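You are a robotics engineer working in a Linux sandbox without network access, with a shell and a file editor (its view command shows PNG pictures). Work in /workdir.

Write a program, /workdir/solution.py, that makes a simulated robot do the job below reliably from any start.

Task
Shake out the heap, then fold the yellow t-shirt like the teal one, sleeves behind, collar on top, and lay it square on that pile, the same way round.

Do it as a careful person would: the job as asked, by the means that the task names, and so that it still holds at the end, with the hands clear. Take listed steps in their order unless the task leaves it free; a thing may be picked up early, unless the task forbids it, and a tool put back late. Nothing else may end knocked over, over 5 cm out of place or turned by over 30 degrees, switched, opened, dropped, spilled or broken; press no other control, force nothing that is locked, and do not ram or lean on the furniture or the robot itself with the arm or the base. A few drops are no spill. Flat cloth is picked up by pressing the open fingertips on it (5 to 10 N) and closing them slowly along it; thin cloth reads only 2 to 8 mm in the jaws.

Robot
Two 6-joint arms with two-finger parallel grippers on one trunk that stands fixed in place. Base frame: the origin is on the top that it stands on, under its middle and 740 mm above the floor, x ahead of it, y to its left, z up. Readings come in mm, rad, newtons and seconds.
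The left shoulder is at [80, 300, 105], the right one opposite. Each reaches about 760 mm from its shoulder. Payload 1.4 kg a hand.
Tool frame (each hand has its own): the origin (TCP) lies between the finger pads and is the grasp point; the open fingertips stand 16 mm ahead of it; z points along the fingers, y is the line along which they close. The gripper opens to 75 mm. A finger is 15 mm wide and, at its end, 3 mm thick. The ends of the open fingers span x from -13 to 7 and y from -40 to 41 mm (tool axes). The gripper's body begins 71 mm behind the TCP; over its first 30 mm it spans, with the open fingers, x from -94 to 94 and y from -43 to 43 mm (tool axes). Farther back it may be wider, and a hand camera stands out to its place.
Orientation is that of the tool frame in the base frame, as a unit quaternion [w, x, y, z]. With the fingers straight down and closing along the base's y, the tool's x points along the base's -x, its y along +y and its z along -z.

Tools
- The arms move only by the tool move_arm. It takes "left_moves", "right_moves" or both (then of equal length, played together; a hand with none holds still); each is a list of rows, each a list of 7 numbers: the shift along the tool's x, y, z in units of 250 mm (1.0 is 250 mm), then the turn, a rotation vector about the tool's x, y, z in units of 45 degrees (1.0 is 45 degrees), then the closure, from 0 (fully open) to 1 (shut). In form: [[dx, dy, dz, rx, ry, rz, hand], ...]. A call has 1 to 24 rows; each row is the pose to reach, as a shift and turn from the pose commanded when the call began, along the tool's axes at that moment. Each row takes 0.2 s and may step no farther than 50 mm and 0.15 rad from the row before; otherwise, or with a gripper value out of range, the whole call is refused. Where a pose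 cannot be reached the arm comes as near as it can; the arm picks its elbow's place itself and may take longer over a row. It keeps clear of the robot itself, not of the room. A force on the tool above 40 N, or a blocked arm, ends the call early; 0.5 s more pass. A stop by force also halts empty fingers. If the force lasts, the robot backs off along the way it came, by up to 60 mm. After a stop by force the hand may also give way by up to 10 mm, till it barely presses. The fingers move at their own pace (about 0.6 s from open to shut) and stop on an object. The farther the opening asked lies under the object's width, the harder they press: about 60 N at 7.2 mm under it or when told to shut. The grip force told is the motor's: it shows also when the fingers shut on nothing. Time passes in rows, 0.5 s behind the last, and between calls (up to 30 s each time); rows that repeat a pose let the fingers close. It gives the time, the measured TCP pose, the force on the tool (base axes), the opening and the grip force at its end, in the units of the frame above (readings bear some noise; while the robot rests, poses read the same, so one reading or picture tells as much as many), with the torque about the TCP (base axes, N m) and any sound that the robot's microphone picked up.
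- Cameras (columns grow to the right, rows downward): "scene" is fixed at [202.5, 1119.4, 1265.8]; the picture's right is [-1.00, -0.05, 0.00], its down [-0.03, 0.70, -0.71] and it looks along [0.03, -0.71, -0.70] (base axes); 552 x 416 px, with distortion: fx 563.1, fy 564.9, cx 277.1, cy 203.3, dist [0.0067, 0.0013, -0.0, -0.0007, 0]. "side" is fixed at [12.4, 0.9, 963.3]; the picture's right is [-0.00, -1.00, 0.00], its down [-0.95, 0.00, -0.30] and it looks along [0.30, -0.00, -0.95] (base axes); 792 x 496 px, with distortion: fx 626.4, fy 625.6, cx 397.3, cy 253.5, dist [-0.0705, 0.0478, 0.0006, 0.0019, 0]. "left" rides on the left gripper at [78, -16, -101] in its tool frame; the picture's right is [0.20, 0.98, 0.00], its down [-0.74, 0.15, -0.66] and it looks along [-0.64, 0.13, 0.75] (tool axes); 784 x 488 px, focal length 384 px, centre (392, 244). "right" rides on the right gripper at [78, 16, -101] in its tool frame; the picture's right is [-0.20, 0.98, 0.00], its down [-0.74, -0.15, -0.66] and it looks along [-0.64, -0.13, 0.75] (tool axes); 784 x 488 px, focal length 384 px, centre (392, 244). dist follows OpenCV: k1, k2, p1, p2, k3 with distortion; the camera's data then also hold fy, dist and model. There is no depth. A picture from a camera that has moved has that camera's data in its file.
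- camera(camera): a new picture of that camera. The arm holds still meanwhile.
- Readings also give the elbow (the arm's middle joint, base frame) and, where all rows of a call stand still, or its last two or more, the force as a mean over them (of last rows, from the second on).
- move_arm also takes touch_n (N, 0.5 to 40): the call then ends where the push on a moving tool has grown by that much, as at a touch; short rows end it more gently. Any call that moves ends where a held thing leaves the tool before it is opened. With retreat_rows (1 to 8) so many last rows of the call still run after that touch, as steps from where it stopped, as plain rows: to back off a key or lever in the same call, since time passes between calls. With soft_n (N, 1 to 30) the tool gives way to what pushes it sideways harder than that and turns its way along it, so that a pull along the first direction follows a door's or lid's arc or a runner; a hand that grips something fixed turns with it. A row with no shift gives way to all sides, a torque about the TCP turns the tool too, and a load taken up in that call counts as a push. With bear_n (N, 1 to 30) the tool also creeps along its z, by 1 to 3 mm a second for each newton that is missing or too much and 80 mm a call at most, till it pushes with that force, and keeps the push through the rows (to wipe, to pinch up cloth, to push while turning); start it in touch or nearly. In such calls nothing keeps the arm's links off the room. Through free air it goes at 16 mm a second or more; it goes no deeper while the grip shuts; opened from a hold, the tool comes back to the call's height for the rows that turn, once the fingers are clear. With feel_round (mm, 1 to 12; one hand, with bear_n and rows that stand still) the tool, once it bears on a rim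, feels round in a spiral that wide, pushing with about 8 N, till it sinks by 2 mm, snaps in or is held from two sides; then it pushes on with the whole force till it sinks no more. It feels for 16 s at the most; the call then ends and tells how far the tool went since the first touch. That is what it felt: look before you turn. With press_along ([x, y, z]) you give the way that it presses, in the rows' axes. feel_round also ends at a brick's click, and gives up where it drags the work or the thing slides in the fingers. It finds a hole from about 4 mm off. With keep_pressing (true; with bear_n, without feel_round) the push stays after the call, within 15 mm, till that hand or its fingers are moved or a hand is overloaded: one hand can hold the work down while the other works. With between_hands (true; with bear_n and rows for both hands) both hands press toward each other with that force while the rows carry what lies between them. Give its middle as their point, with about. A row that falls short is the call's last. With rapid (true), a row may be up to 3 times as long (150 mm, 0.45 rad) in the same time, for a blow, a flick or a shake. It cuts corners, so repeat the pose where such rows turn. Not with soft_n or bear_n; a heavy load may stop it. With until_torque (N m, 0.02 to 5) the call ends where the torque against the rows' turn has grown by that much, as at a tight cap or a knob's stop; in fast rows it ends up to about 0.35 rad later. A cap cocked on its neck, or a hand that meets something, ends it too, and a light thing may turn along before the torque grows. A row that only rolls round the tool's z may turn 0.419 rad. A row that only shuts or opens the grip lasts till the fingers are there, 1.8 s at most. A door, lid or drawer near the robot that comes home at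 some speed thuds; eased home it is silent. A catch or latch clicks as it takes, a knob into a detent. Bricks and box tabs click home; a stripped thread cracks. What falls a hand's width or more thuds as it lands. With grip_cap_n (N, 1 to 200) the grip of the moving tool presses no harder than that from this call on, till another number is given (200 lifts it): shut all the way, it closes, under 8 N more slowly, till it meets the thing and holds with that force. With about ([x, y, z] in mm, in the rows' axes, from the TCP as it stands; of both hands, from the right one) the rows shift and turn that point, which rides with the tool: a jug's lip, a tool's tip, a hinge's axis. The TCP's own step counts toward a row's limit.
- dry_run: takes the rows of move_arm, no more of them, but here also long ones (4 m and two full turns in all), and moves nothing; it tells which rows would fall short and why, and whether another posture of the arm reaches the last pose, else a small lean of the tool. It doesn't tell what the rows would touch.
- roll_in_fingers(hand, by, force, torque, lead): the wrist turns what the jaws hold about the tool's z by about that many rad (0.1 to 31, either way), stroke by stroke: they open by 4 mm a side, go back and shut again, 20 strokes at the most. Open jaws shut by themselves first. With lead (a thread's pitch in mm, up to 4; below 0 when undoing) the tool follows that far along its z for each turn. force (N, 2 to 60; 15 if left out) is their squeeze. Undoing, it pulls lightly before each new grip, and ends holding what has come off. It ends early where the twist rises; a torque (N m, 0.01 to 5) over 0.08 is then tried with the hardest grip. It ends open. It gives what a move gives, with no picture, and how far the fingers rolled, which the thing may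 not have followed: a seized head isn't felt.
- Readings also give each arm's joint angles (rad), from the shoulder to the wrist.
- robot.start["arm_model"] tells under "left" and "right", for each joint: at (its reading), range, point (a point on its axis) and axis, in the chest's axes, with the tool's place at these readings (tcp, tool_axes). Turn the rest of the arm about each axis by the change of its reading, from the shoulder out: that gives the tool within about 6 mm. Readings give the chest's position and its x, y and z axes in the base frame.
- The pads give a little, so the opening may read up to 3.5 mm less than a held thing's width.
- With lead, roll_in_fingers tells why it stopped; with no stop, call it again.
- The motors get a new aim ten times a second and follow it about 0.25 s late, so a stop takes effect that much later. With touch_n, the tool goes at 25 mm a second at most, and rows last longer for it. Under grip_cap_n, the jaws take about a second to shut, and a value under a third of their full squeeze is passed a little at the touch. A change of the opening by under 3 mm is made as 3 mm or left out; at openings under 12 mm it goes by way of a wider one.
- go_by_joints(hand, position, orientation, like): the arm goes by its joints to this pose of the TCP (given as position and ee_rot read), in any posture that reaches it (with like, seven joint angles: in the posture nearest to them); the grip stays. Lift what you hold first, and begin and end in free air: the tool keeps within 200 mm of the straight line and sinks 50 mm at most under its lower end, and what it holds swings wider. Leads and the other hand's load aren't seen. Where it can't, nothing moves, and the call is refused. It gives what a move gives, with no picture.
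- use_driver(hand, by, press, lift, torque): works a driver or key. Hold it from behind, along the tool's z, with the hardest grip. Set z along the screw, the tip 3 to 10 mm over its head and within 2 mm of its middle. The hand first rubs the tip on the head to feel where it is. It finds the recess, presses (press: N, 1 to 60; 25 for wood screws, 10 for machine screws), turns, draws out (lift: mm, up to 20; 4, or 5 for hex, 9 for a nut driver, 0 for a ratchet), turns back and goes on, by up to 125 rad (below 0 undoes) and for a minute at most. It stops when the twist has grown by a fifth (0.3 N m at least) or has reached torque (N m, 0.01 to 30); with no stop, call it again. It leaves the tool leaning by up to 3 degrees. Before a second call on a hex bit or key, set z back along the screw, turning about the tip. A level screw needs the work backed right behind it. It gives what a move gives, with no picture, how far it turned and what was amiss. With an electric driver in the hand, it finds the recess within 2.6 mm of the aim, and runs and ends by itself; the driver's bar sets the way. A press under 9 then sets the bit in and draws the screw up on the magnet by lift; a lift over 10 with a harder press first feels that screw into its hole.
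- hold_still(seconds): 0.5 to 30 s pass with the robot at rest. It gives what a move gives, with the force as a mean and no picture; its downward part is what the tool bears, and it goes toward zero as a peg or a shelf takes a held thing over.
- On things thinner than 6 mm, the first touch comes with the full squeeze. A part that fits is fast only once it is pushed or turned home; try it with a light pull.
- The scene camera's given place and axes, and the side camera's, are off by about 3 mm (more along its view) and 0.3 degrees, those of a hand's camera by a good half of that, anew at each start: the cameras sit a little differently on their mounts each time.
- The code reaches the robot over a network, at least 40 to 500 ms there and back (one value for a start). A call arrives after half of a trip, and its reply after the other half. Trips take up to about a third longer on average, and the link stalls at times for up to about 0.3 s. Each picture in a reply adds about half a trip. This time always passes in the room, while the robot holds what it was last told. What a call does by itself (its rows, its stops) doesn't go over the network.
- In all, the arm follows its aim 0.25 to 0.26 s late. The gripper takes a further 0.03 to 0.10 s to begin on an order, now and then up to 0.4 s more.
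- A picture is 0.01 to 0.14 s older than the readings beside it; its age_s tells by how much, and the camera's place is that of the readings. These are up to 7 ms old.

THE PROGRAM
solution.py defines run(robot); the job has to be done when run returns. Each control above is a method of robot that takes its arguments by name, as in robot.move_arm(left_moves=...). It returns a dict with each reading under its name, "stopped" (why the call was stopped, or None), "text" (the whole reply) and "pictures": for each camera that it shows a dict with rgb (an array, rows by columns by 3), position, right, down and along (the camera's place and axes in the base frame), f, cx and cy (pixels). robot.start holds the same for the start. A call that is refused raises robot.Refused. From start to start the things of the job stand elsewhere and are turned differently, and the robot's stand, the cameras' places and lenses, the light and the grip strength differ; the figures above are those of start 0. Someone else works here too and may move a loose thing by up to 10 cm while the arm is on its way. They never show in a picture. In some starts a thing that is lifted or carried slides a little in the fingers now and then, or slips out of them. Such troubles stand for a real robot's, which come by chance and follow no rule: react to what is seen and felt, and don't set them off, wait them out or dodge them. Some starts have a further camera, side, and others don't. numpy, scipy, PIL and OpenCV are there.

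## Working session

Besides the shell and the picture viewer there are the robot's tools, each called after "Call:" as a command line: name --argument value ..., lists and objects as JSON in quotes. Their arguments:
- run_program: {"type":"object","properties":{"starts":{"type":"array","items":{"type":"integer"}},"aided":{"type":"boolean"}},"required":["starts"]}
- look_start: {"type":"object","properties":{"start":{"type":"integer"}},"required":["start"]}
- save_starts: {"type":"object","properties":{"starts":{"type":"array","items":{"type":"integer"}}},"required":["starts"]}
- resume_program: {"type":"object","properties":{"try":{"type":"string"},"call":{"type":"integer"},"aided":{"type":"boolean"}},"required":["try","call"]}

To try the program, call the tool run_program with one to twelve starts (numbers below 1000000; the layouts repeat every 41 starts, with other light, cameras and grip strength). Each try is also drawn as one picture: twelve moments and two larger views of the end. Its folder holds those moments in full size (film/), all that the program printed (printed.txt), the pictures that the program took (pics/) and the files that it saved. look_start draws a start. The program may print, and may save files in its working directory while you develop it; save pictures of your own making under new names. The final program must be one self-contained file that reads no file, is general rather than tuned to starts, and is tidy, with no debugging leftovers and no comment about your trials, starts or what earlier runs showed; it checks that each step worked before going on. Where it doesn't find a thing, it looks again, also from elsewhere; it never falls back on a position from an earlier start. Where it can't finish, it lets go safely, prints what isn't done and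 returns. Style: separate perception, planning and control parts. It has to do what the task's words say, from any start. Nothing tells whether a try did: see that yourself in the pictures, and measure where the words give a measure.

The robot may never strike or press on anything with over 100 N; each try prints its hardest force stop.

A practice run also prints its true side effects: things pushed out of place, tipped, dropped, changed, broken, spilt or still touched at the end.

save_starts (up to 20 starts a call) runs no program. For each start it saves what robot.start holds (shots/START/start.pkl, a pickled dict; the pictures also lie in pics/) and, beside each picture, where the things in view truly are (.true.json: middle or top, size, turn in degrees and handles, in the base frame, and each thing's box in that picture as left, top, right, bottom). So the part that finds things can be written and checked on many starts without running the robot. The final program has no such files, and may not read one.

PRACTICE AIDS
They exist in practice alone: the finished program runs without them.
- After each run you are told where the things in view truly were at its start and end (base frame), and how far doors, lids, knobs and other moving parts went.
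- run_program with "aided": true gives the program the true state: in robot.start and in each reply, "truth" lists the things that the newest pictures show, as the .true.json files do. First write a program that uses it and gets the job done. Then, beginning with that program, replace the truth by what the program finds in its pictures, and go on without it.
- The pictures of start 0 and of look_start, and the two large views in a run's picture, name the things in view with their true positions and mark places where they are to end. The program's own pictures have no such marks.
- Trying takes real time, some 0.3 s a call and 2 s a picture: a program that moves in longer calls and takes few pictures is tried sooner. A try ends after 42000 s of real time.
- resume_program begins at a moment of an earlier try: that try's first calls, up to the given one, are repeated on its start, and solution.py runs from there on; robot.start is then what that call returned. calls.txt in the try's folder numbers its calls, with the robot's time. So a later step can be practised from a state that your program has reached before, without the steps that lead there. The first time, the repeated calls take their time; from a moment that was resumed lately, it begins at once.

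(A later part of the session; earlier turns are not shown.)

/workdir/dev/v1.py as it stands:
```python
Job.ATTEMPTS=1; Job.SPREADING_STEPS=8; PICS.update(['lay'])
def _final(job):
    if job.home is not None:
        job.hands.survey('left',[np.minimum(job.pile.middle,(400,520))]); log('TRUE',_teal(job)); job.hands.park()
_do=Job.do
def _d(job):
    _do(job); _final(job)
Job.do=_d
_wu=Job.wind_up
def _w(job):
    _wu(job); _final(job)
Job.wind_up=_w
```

```bash
cd /workdir && ls runs | tail -20 && wc -l src/*.py dev/hook.py dev/v1.py && cat tmp/sum.sh tmp/len.sh tmp/sh.sh && cat tmp/end.py
```

```text
053_start121
053_start122
053_start123
053_start124
054_start113
054_start116
054_start118
054_start122
055_start113
055_start114
055_start115
055_start116
055_start118
055_start120
055_start121
055_start124
055_start125
055_start126
055_start127
055_start128
   52 src/00_head.py
   90 src/10_vision.py
  297 src/15_shirt.py
  209 src/20_arms.py
  410 src/30_plans.py
  266 src/40_control.py
  262 src/50_job.py
   85 dev/hook.py
   12 dev/v1.py
 1683 total
#!/bin/bash
for r in runs/$1*; do echo "== ${r#runs/} $(grep -E '^PLAN' $r/log.txt | awk '{printf "%s%s ", $2, ($3=="False"?"!":"")}')"; grep -E "pinch False|follow False|passed its|short by|Error|MOVED|RES|STRAYS|BACK|left the tool" $r/log.txt | sed -E 's/real [0-9]+ move_arm//; s/the force on the tool passed its limit at/F/; s/\(the readings.*//; s/out of reach, approached as far as the arm can//' | cut -c1-${2:-190} | head -${3:-5}; done
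for r in runs/$1*; do echo -n "${r##*start}: "; grep -E "^box|^PLAN (half|fetch|lay)|^pinch|STRAYS|follow False" $r/log.txt | awk '/^box/{p=1} p' | sed -E 's/ \{.*//; s/box mid \[[^]]*\] up //; s/over/o/; s/, /,/g' | uniq | tr '\n' ';' | sed 's/PLAN //g; s/True//g; s/pinch //g; s/ ;/;/g; s/L //g; s/ W /x/g'; echo; done
#!/bin/bash
for d in runs/$1; do echo "== ${d#runs/}: $(grep -m1 TRUE $d/log.txt | sed "s/[][',()]//g;s/\.0//g")"; grep -E "STROKE|TRUE|FETCHED|BACK|leant|reach|REFUSED|stopp|Error" $d/log.txt | tail -n +2 | sed "s/[][',]//g;s/\.0//g;s/STROKE //;s/goal.*//;s/TRUE//;s/ L 229 W 189 over 0//g" | uniq | cut -c1-150 | tr '\n' ' ' | sed 's/\(draw\|push\|FETCHED\|BACK\)/\n  \1/g'; echo; done
import sys; sys.path.insert(0,'/workdir/dev')
from view import *
ims=[]
for r in runs(sys.argv[1]):
    S=shots(r); k=[i for i,o in enumerate(S) if o['plan'].startswith('lay') and o['kind']=='LOOK']
    if not k: continue
    o=S[k[0]]; ims.append(draw(o,1.0,xr=(230,550),yr=(10,310),z=60))
save('/workdir/tmp/a.png',tile(ims,5))
```

```bash
cd /workdir && cat src/00_head.py src/10_vision.py
```

```text
"""Shake out a crumpled t-shirt, fold it like the ones on the pile and lay it on that pile.

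Units are mm, rad and N in the robot's base frame, unless a name says otherwise.
"""
from contextlib import suppress
from dataclasses import dataclass, field, replace
from functools import cached_property
from itertools import groupby, product, takewhile

import cv2
import numpy as np
from scipy import ndimage
from scipy.spatial import cKDTree
from scipy.spatial.transform import Rotation

cv2.setNumThreads(1)

HANDS = ("left", "right")
SIDE = {"left": 1, "right": -1}
AHEAD, LEFTWARD = np.array([1.0, 0.0]), np.array([0.0, 1.0])
TABLE_END = 530.0
PILE_HEIGHT = 42.0
deg = np.radians


class GiveUp(Exception):
    """The job can't be finished; the message tells why."""


def unit(v):
    v = np.asarray(v, float)
    return v / max(np.linalg.norm(v), 1e-9)


def heading(v):
    return float(np.arctan2(v[1], v[0]))


def direction(angle):
    return np.array([np.cos(angle), np.sin(angle)])


def left_of(v):
    return np.array([-v[1], v[0]], float)


def wrap(angle):
    return (angle + np.pi) % (2 * np.pi) - np.pi


def at_height(xy, z):
    return np.array([xy[0], xy[1], z], float)


# ----------------------------------------------------------------------------------------------
# Perception: cameras and colours
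# ----------------------------------------------------------------------------------------------

def project(picture, points):
    """Pixels of points in the base frame; those behind the camera land far outside."""
    offset = np.asarray(points, float) - picture["position"]
    depth = offset @ picture["along"]
    x, y = (offset @ picture[axis] / np.maximum(depth, 1.0) for axis in ("right", "down"))
    hidden = (depth <= 1.0) | (x * x + y * y > 2.0)
    if picture.get("dist") is not None:
        k1, k2, p1, p2, k3 = picture["dist"]
        r2 = x * x + y * y
        gain = 1 + r2 * (k1 + r2 * (k2 + r2 * k3))
        x, y = (x * gain + 2 * p1 * x * y + p2 * (r2 + 2 * x * x),
                y * gain + 2 * p2 * x * y + p1 * (r2 + 2 * y * y))
    pixels = np.stack([picture["f"] * x + picture["cx"], picture.get("fy", picture["f"]) * y + picture["cy"]], -1)
    pixels[hidden] = -1e4
    return pixels


class Map:
    """A grid over the table as seen from above: rows run along -x and columns along -y."""

    FAR, NEAR, LEFT, RIGHT, CELL = 600.0, 0.0, 760.0, -520.0, 1.5
    SHAPE = (int((FAR - NEAR) / CELL), int((LEFT - RIGHT) / CELL))

    @classmethod
    def points(cls, cells):
        """Base x, y of (row, column) pairs."""
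        return np.array([cls.FAR, cls.LEFT]) - cls.CELL * np.asarray(cells, float)

    @classmethod
    def cells(cls, points):
        return (np.array([cls.FAR, cls.LEFT]) - np.asarray(points, float)[..., :2]) / cls.CELL

    @classmethod
    def read(cls, layer, points):
        """The values of a layer of the map at these points."""
        cells = np.moveaxis(cls.cells(np.atleast_2d(points)), -1, 0)
        return ndimage.map_coordinates(layer.astype(np.float32), cells, order=1)

    @classmethod
    def grid(cls):
        return cls.points(np.moveaxis(np.indices(cls.SHAPE), 0, -1))

    @classmethod
    def draw(cls, picture, height):
        """The picture laid on the level plane at this height, and which cells it covers."""
        pixels = project(picture, np.dstack([cls.grid(), np.full(cls.SHAPE, height)])).astype(np.float32)
        rgb = cv2.remap(picture["rgb"], pixels[..., 0], pixels[..., 1], cv2.INTER_CUBIC)
        rows, columns = picture["rgb"].shape[:2]
        return rgb, np.all((pixels >= 1) & (pixels <= [columns - 2, rows - 2]), axis=-1)


def chroma(rgb):
    """Log ratios red/green and green/blue, which hardly change with light and shade."""
    log = np.log(cv2.GaussianBlur(rgb.astype(np.float32), (0, 0), 0.8) + 4.0)
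    return log[..., 0] - log[..., 1], log[..., 1] - log[..., 2]


def is_yellow(rgb):
    """The yellow shirt, with its blue print."""
    red, yellow = chroma(rgb)
    return (yellow - 0.6 * red > 0.46) & (red > -0.15) | ndimage.binary_dilation(is_blue(rgb), iterations=2)


def is_teal(rgb):
    red, yellow = chroma(rgb)
    return (red < -0.25) & (np.abs(yellow) < 0.35)


def is_blue(rgb):
    return chroma(rgb)[1] < -0.3


def dark_lines(rgb):
    """How strongly each cell lies on a thin dark line, such as a seam."""
    log = np.log(rgb[..., :2].astype(np.float32).sum(-1) + 4.0)
    rr, rc, cc = (ndimage.gaussian_filter(log, 1.0, order=order) for order in ((2, 0), (1, 1), (0, 2)))
    return (rr + cc) / 2 + np.hypot((rr - cc) / 2, rc)


def largest_part(mask):
    labels, count = ndimage.label(mask)
    if count == 0:
        return mask
    return labels == 1 + np.argmax(np.bincount(labels.ravel())[1:])
```

```bash
cd /workdir && cat src/15_shirt.py src/20_arms.py
```

```text
# ----------------------------------------------------------------------------------------------
# Perception: outlines and the shirt's pattern
# ----------------------------------------------------------------------------------------------

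@dataclass
class Outline:
    """Evenly spaced points of a rim, with their outward normals."""

    points: np.ndarray
    normals: np.ndarray

    @classmethod
    def of_polygon(cls, polygon, spacing=4.0):
        polygon = np.asarray(polygon, float)
        if cv2.contourArea(polygon.astype(np.float32), True) < 0:
            polygon = polygon[::-1]
        closed = np.vstack([polygon, polygon[:1]])
        way = np.r_[0, np.cumsum(np.linalg.norm(np.diff(closed, axis=0), axis=1))]
        points = np.stack([np.interp(np.arange(0, way[-1], spacing), way, closed[:, k]) for k in range(2)], -1)
        along = np.roll(points, -2, 0) - np.roll(points, 2, 0)
        return cls(points, along[:, ::-1] * [1, -1] / np.maximum(np.linalg.norm(along, axis=1, keepdims=True), 1e-6))

    @classmethod
    def of_half(cls, half):
        """The outline that is made of this half and its mirror image."""
        return cls.of_polygon(np.vstack([half, np.array(half)[::-1] * [1, -1]]))

    @classmethod
    def of_mask(cls, mask):
        contours = cv2.findContours(mask.astype(np.uint8), cv2.RETR_EXTERNAL, cv2.CHAIN_APPROX_NONE)[0]
        cells = max(contours, key=len)[:, 0, ::-1].astype(float)
        return cls.of_polygon(Map.points(ndimage.gaussian_filter1d(cells, 1.5, axis=0, mode="wrap")))

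    def where(self, test):
        """The part whose two coordinates pass the test."""
        chosen = test(*self.points.T)
        return Outline(self.points[chosen], self.normals[chosen])


class Cut:
    """The shirt's pattern: u runs toward the collar and v to the left, from the hem's middle (folded: its own)."""

    HALF_WIDTH, LENGTH, HEM_SEAM = 160.0, 436.0, 15.0
    FOLDED_LENGTH, FOLDED_WIDTH = 229.0, 189.0
    HEM_CORNER, ARMPIT, SHOULDER = (0.0, HALF_WIDTH), (257.0, HALF_WIDTH), (401.0, 134.0)
    CUFF_LOW, CUFF_TOP = (247.0, 199.0), (331.0, 248.0)
    NECK = [(429.0, 60.0), (LENGTH, 52.0), (426.0, 37.0)]
    WHOLE = Outline.of_half([HEM_CORNER, ARMPIT, CUFF_LOW, CUFF_TOP, (368.0, 198.0), SHOULDER, *NECK])
    HEM = WHOLE.where(lambda u, v: u < 130)
    TOP = WHOLE.where(lambda u, v: u > 240)
    BODY = WHOLE.where(lambda u, v: (u < 235) | (np.abs(v) < 140))
    RIGHT_SIDE = BODY.where(lambda u, v: v < 60)
    FOLDED = Outline.of_half([(-109, 40), (-106, 72), (-96, 84), (86, 89), (100, 63), (110, 50), (101, 24)])


@dataclass
class Placing:
    """Where the pattern lies: a point (u, v) of it is at origin + axes @ (u, v)."""

    origin: np.ndarray
    axes: np.ndarray
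    score: float = 0.0

    def at(self, point, side=1):
        return self.origin + (np.asarray(point, float) * [1, side]) @ self.axes.T

    @property
    def up(self):
        return unit(self.axes[:, 0])

    @property
    def across(self):
        return left_of(self.up)


class Matcher:
    """Fits parts of the pattern to a rim."""

    NORMAL_WEIGHT = 14.0

    def __init__(self, rim):
        self.rim = rim
        self.tree = cKDTree(np.c_[rim.points, self.NORMAL_WEIGHT * rim.normals])

    def fit(self, part, stiffness=3.0, up=None):
        """The best place for the part, its collar pointing about along `up` if that is given."""
        angles = deg(np.arange(0, 360, 6)) if up is None else heading(up) + deg(np.arange(-24, 25, 6))
        fits = [self.refine(guess, part, stiffness) for guess in self._guesses(part, angles)]
        return max(fits, key=lambda placing: placing.score, default=Placing(np.zeros(2), np.eye(2)))

    def _guesses(self, part, angles, cell=12.0, count=8):
        """Pairs of rim points that face the same way vote for where the pattern lies."""
        points, normals = part.points[::2], part.normals[::2]
        middle, found = points.mean(0), []
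        for angle in angles:
            turn = np.array([direction(angle), left_of(direction(angle))]).T
            ours, theirs = np.nonzero(normals @ turn.T @ self.rim.normals.T > 0.94)
            if len(ours) == 0:
                continue
            cells = np.round((self.rim.points[theirs] - (points[ours] - middle) @ turn.T) / cell).astype(int)
            low = cells.min(0)
            votes = np.zeros(np.ptp(cells, axis=0) + 1)
            np.add.at(votes, tuple((cells - low).T), 1)
            votes = ndimage.gaussian_filter(votes, 0.7, mode="constant")
            best = np.unravel_index(np.argmax(votes), votes.shape)
            found.append(Placing((best + low) * cell - turn @ middle, turn, votes[best]))
        return sorted(found, key=lambda placing: -placing.score)[:count]

    def misses(self, placing, part):
        """For each point of the part: how far off the rim is, and which point of it is nearest."""
        return self.tree.query(np.c_[placing.at(part.points), self.NORMAL_WEIGHT * part.normals @ placing.axes.T])

    def refine(self, placing, part, stiffness=3.0):
        """Slide, turn and slightly shear the pattern till the part lies on the rim."""
        middle = part.points.mean(0)
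        spread = (part.points - middle) / 100.0
        values = np.r_[placing.at(middle), 100.0 * placing.axes.ravel()]
        rigid = np.vstack([0.3 * np.eye(6), stiffness * np.array([[0, 0, 1, 0, 0, -1], [0, 0, 0, 1, 1, 0]]) / 2 ** 0.5])
        for reach in (20, 20, 14, 14, 10, 10, 7, 7):
            misses, nearest = self.misses(placing, part)
            normals, targets = self.rim.normals[nearest], self.rim.points[nearest]
            weights = 1 / (1 + (misses / reach) ** 4)
            terms = np.c_[normals, normals[:, :1] * spread, normals[:, 1:] * spread] * weights[:, None]
            cos, sin = unit([values[2] + values[5], values[4] - values[3]])
            scale = stiffness * np.array([0, 0, cos, -sin, sin, cos]) / 2 ** 0.5
            values = np.linalg.lstsq(
                np.vstack([terms, rigid, scale]),
                np.r_[np.sum(normals * targets, 1) * weights, 0.3 * values, 0, 0, 100.0 * stiffness * 2 ** 0.5],
                rcond=None)[0]
            axes = values[2:].reshape(2, 2) / 100.0
            placing = Placing(values[:2] - axes @ middle, axes)
        return replace(placing, score=float(np.mean(self.misses(placing, part)[0] < 9.0)))


@dataclass
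class Box:
    """The rectangle of a folded shirt; `up` points to its collar."""

    middle: np.ndarray
    up: np.ndarray
    length: float
    width: float
    overhang: float = 0.0

    @property
    def across(self):
        return left_of(self.up)

    def at(self, along, across=0.0):
        return self.middle + along * self.up + across * self.across

    def distances(self, points):
        """How far the points lie outside the rectangle; negative within it."""
        local = np.abs((points - self.middle) @ np.array([self.up, self.across]).T)
        return (local - [self.length / 2, self.width / 2]).max(-1)

    def measures(self, length, width, tolerance):
        """Whether it has about this size, with nothing sticking far out."""
        return max(abs(self.length - length), abs(self.width - width), self.overhang) < tolerance

    def is_near(self, other, distance, angle):
        return np.linalg.norm(self.middle - other.middle) < distance and self.up @ other.up > np.cos(angle)

    def offsets(self, other):
        """How far the middles of this box's four edges lie from the other's, across those edges."""
        shift = self.middle - other.middle
        return np.array([shift @ axis + sign * (ours - theirs) / 2 for sign in (1, -1) for axis, ours, theirs in
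                         ((other.up, self.length, other.length), (other.across, self.width, other.width))])


# ----------------------------------------------------------------------------------------------
# Perception: the cloth on the table
# ----------------------------------------------------------------------------------------------

class Cloth:
    """A shirt of one colour as one or more pictures show it, taken to lie at one height."""

    LEAST_AREA = 4000.0

    def __init__(self, pictures, colour, height):
        self.colour, self.height = colour, height
        views = [Map.draw(picture, height) for picture in pictures]
        self.rgb = views[-1][0]
        self.seen = np.any([seen for _, seen in views], axis=0)
        coloured = np.any([colour(rgb) & seen for rgb, seen in views], axis=0)
        self.mask = ndimage.binary_fill_holes(largest_part(ndimage.binary_opening(coloured, iterations=2)))
        self.points = Map.points(np.argwhere(self.mask))
        self.area = len(self.points) * Map.CELL ** 2

    @property
    def found(self):
        return self.area > self.LEAST_AREA

    @cached_property
    def rim(self):
        """The outline, without the stretches where the pictures end."""
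        inside = ndimage.binary_erosion(self.seen, iterations=4, border_value=1)
        return Outline.of_mask(self.mask).where(lambda x, y: Map.read(inside, np.c_[x, y]) > 0.5)

    @cached_property
    def matcher(self):
        return Matcher(self.rim)

    def has_moved(self, picture):
        """Whether a later picture shows this cloth where it was not; hidden parts don't count."""
        rgb, seen = Map.draw(picture, self.height)
        away = ndimage.distance_transform_edt(~self.mask) * Map.CELL
        fresh = self.colour(rgb) & seen & (away > 10) & (away < 110) & (Map.grid()[..., 0] < TABLE_END)
        return ndimage.binary_opening(fresh, iterations=2).sum() * Map.CELL ** 2 > 600

    def covers(self, points):
        return Map.read(self.mask, points) > 0.5

    def shows_print(self):
        return (is_blue(self.rgb) & self.mask).sum() * Map.CELL ** 2 > 700

    def shows_hem(self, placing):
        """Whether the hem's seam runs along the pattern's hem; a folded edge has none."""
        v, u = np.meshgrid(np.linspace(-125, 125, 50), np.arange(Cut.HEM_SEAM - 8, Cut.HEM_SEAM + 20, 1.0))
        lines = dark_lines(self.rgb)
        near, plain = (Map.read(lines, placing.at(np.dstack([u + shift, v]))).reshape(len(u), 10, 5).mean(2).max(0)
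                       for shift in (0, 50))
        return np.mean(near > 1.8 * np.median(plain)) > 0.75

    def inward(self, point, radius=35.0):
        """The way into the cloth from a point of its rim."""
        distances = np.linalg.norm(self.points - point, axis=1)
        return unit(self.points[distances < distances.min() + radius].mean(0) - point)

    def edge(self, near, inward):
        """Where a line through a place near the rim enters the cloth."""
        probe = near + np.arange(-40.0, 60.0)[:, None] * inward
        return probe[np.argmax(self.covers(probe))]

    def outermost(self, near, outward, radius=50.0):
        """Of the rim's points near a place, the one that lies farthest out."""
        distances = np.linalg.norm(self.rim.points - near, axis=1)
        points = self.rim.points[distances < distances.min() + radius]
        return points[np.argmax(points @ outward)]

    def corners(self):
        """The rim's corners, the sharpest first."""
        fill = Map.read(ndimage.gaussian_filter(self.mask.astype(np.float32), 22.0 / Map.CELL), self.rim.points)
        corners = []
        for point in self.rim.points[np.argsort(fill)][:len(fill) // 2]:
            if all(np.linalg.norm(point - other) > 70 for other in corners):
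                corners.append(point)
        return corners

    def ends(self):
        """The two points that lie farthest apart."""
        gaps = np.linalg.norm(self.rim.points[:, None] - self.rim.points, axis=-1)
        return self.rim.points[list(np.unravel_index(np.argmax(gaps), gaps.shape))]

    def box(self, up):
        """The rectangle round the cloth whose length runs about along `up`."""
        for reach in (0.5, 0.3):
            angles = wrap(4 * (np.arctan2(*self.rim.normals.T[::-1]) - heading(up))) / 4
            up = direction(heading(up) + np.median(angles[np.abs(angles) < reach]))
        edges, overhangs = [], []
        for outward, share in ((up, 95), (-up, 70), (left_of(up), 70), (-left_of(up), 70)):
            reaches = self.rim.points @ outward
            facing = (self.rim.normals @ outward > 0.7) & (reaches > np.median(self.points @ outward))
            edges.append(np.percentile(reaches[facing], share) if facing.any() else reaches.max())
            overhangs.append(reaches.max() - edges[-1])
        middle = (up * (edges[0] - edges[1]) + left_of(up) * (edges[2] - edges[3])) / 2
        return Box(middle, up, edges[0] + edges[1], edges[2] + edges[3], max(overhangs))

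    def folded_box(self, up=None, outline=Cut.FOLDED):
        """The rectangle of a folded shirt with this outline, or None if too little of one shows."""
        def in_view(placing):
            return Map.read(self.seen, placing.at(outline.points)) > 0.5

        def closeness(placing):
            return np.mean(np.exp(-(self.matcher.misses(placing, outline)[0][in_view(placing)] / 5.0) ** 2))

        if not self.found:
            return None
        ups = [direction(angle) for angle in deg(np.arange(0, 360, 45))] if up is None else [up]
        fits = [self.matcher.fit(outline, 12.0, up) for up in ups]
        fits = [fit for fit in fits if in_view(fit).mean() > 0.4 and fit.score > 0.4 * in_view(fit).mean()]
        best = max(fits, key=closeness, default=None)
        return best and Box(best.origin, best.up, Cut.FOLDED_LENGTH, Cut.FOLDED_WIDTH)

    def outline_on(self, pile):
        """The rim in the pile's own axes."""
        axes = np.array([pile.up, pile.across]).T
        return Outline((self.rim.points - pile.middle) @ axes, self.rim.normals @ axes)

    def strays_from(self, pile):
        """How far the rim gets from the outline of a folded shirt that lies there: outward, and inward."""
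        local = self.outline_on(pile).points
        outline = Cut.FOLDED.points.astype(np.float32)
        inside = [cv2.pointPolygonTest(outline, (float(u), float(v)), True) for u, v in local]
        return pile.distances(self.rim.points).max(), max(inside)


# ----------------------------------------------------------------------------------------------
# Planning: the arms' kinematics
# ----------------------------------------------------------------------------------------------

OPEN, SHUT = 0.0, 1.0
FULL_GAP = 75.0
TIP_AHEAD = 16.0


def grip_for(gap):
    return float(np.clip(1 - gap / FULL_GAP, OPEN, SHUT))


def tool_axes(yaw, lean=0.0, toward=None):
    """Fingers down and closing across `yaw`; then their tips lean toward a heading (`yaw` if none)."""
    hinge = -left_of(direction(yaw if toward is None else toward))
    return turned(Rotation.from_euler("ZY", [yaw, np.pi]).as_matrix(), lean * at_height(hinge, 0.0))


def fingertip_drop(axes, gap):
    """How far the lowest corner of the fingertips lies under the TCP."""
    return float(np.abs(axes[2, :2]) @ [8.0, gap / 2] - TIP_AHEAD * axes[2, 2])


def yaw_of(axes):
    """The yaw that the tool has once it is stood upright."""
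    hinge = np.cross(axes[:, 2], [0.0, 0.0, -1.0])
    upright = turned(axes, unit(hinge) * np.arctan2(np.linalg.norm(hinge), -axes[2, 2]))
    return heading(-upright[:, 0])


def turn_between(a, b):
    """The rotation vector that takes the axes a to the axes b, in the base frame."""
    return Rotation.from_matrix(b @ a.T).as_rotvec()


def turned(axes, rotvec):
    return Rotation.from_rotvec(rotvec).as_matrix() @ axes


@dataclass
class Pose:
    position: np.ndarray
    axes: np.ndarray
    grip: float = OPEN

    @classmethod
    def of_tips(cls, tips, axes, grip=SHUT):
        """The pose that has the middle of the fingertips there."""
        return cls(np.asarray(tips, float) - TIP_AHEAD * axes[:, 2], axes, grip)

    def moved(self, shift):
        return replace(self, position=self.position + np.asarray(shift, float))


@dataclass
class Grasp:
    """A pose on the surface under the cloth, the way into the cloth, the yaw, and the yaw that would suit best."""

    pose: Pose
    inward: np.ndarray
    yaw: float = 0.0
    ideal_yaw: float = 0.0


@dataclass
class Waypoint:
    """Poses for one hand or both, and how to get there: in rows of `step` mm, or in so many rows."""

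    poses: dict
    step: float = 48.0
    rows: int = 0
    swing: bool = False
    rapid: bool = False

    def raised(self, lifts):
        """The same waypoint with each hand higher by its lift."""
        return replace(self, poses={hand: pose.moved([0, 0, lifts[hand]]) for hand, pose in self.poses.items()})


class Arm:
    """The kinematics of one arm, from the model that the robot gives."""

    JOINTS = [0, 1, 3, 4, 5, 6]
    LIMIT_MARGIN = np.array([0.1, 0.1, 0.1, 0.05, 0.3, 0.06])
    STRAIGHTEST_ELBOW = 0.62
    WIDEST_ROLL = deg(112)
    ABREAST_YAW = deg(102)

    def __init__(self, model, chest):
        self.rest = np.array(model["at"])[self.JOINTS]
        limits = np.array(model["range"])[self.JOINTS]
        self.low, self.high = limits[:, 0] + self.LIMIT_MARGIN, limits[:, 1] - self.LIMIT_MARGIN
        self.low[2] = self.STRAIGHTEST_ELBOW
        self.points = np.array(model["point"])[self.JOINTS] + chest
        self.axes = np.array([unit(a) for a in np.array(model["axis"])[self.JOINTS]])
        self.cross = [np.cross(np.eye(3), a) for a in self.axes]
        self.tcp = np.array(model["tcp"]) + chest
        self.tool = Rotation.from_matrix(np.array(model["tool_axes"]).T).as_matrix()
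        self.foot = self.points[0, :2]

    def forward(self, joints):
        """The TCP, the tool's axes, and a point and the axis of each joint."""
        rot, shift, points, axes = np.eye(3), np.zeros(3), [], []
        for point, axis, k, angle in zip(self.points, self.axes, self.cross, joints - self.rest):
            points.append(rot @ point + shift)
            axes.append(rot @ axis)
            step = np.eye(3) + np.sin(angle) * k + (1 - np.cos(angle)) * k @ k
            shift = shift + rot @ (point - step @ point)
            rot = rot @ step
        return rot @ self.tcp + shift, rot @ self.tool, np.array(points), np.array(axes)

    def nearest(self, pose, seed=None):
        """The reachable pose nearest to this one; the position counts before the turn.

        Gives its joints, the pose, and by how much (mm, rad) it falls short.
        """
        joints, weight = np.clip(self._seed(pose) if seed is None else seed, self.low, self.high), 20.0
        for _ in range(40):
            tcp, tool, points, axes = self.forward(joints)
            error = np.r_[pose.position - tcp, weight * turn_between(tool, pose.axes)]
            jacobian = np.r_[np.cross(axes, tcp - points).T, weight * axes.T]
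            free = np.ones(6, bool)
            while True:
                j = jacobian * free
                step = np.linalg.solve(j.T @ j + 40 * np.eye(6), j.T @ error)
                blocked = free & (((joints <= self.low) & (step < 0)) | ((joints >= self.high) & (step > 0)))
                if not blocked.any():
                    break
                free &= ~blocked
            size = np.abs(step).max()
            if size < 1e-3:
                break
            joints = np.clip(joints + step * min(1.0, 0.3 / size), self.low, self.high)
        short = np.linalg.norm(error[:3]), np.linalg.norm(error[3:]) / weight
        if short[0] > 1.0 or short[1] > 0.005:
            pose = Pose(tcp if short[0] > 1.0 else pose.position, tool, pose.grip)
        return joints, pose, short

    def _seed(self, pose):
        """A posture with the arm swung toward the pose and the hand rolled toward it."""
        seed = self.rest.copy()
        bearing = self.bearing(pose.position)
        seed[0] += self.axes[0, 2] * bearing
        seed[5] += self.axes[5, 2] * wrap(yaw_of(pose.axes) - bearing)
        return seed

    def bearing(self, point):
        return heading(np.asarray(point[:2]) - self.foot)

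    def distance(self, point):
        return float(np.linalg.norm(np.asarray(point[:2]) - self.foot))

    def pressing_depth(self, point):
        """How far under a surface the soft arm has to aim to press on it with 5 to 10 N."""
        return 0.033 * self.distance(point)

    def reaches(self, pose):
        shift, turn = self.nearest(pose)[2]
        return shift < 1.5 and turn < 0.02

    def stance(self, position, yaw, grip=SHUT, least_lean=0.0):
        """The most upright pose there: the tool leans outward when far or high, inward near the arm's foot."""
        bearing = self.bearing(position)
        yaw = bearing + np.clip(yaw - bearing, -self.WIDEST_ROLL, self.WIDEST_ROLL)
        least = least_lean - 28.0 * np.clip((175.0 - self.distance(position)) / 70.0, 0.0, 1.0)
        return self.first_reached(Pose(np.array(position, float), tool_axes(yaw, deg(lean), bearing), grip)
                                  for lean in np.arange(least, 101.0, 5.0))

    def first_reached(self, poses):
        """The first of these poses that the arm reaches, else the one that it comes nearest to."""
        missed = []
        for pose in poses:
            shift, turn = self.nearest(pose)[2]
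            if shift < 1.5 and turn < 0.02:
                return pose
            missed.append((shift + 60.0 * turn, pose))
        return min(missed, key=lambda miss: miss[0])[1]

    def abreast(self, side, tips, up, grip=SHUT):
        """A pose for hands that hold an edge side by side: the wrists lean apart, and back as far as needed."""
        axes = tool_axes(heading(up) - side * self.ABREAST_YAW, deg(28), heading(up) - side * np.pi / 2)
        return self.first_reached(Pose.of_tips(tips, turned(axes, -lean * at_height(left_of(up), 0.0)), grip)
                                  for lean in deg(np.arange(0, 60, 3)))

    def grasp(self, point, inward, later=(), tilt=0.0, floor=0.0):
        """The best way to pinch at a point with jaws that close along `inward`, or None.

        The hand tilts by up to `tilt`, so that the outer finger is the lower one and gets under the cloth's edge.
        `later` holds the (place, turn) pairs that the hand has to get to afterwards.
        """
        bearing, line, options = self.bearing(point), heading(left_of(inward)), []
        for ideal in (bearing + wrap(line - bearing), bearing + wrap(line + np.pi - bearing)):
            twist = max([0.0] + [abs(ideal + turn - self.bearing(place)) - self.WIDEST_ROLL for place, turn in later])
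            for skew, lean, slope in product(deg(np.arange(-60, 61, 7.5)), deg([0, 10, 20, 28, 35]),
                                             np.arange(tilt, -0.01, -deg(6))):
                roll = ideal + skew - bearing
                camera_on_foot = self.distance(point) < 175 and abs(roll) < deg(45)
                if abs(roll) <= self.WIDEST_ROLL and not camera_on_foot:
                    cost = abs(skew) + 0.5 * lean + 0.1 * abs(roll) + 0.7 * twist + 1.5 * (tilt - slope)
                    options.append((cost, ideal + skew, lean * np.sign(np.cos(roll)), slope, ideal))
        for _, yaw, lean, slope, ideal in sorted(options)[:400]:
            hinge = direction(yaw) * np.sign(left_of(direction(yaw)) @ inward)
            pose = Pose(at_height(point, floor), turned(tool_axes(yaw, lean), slope * at_height(hinge, 0.0)))
            if all(self.reaches(pose.moved([0, 0, z])) for z in (40, 10)):
                return Grasp(pose, inward, yaw, ideal)
        return None
```

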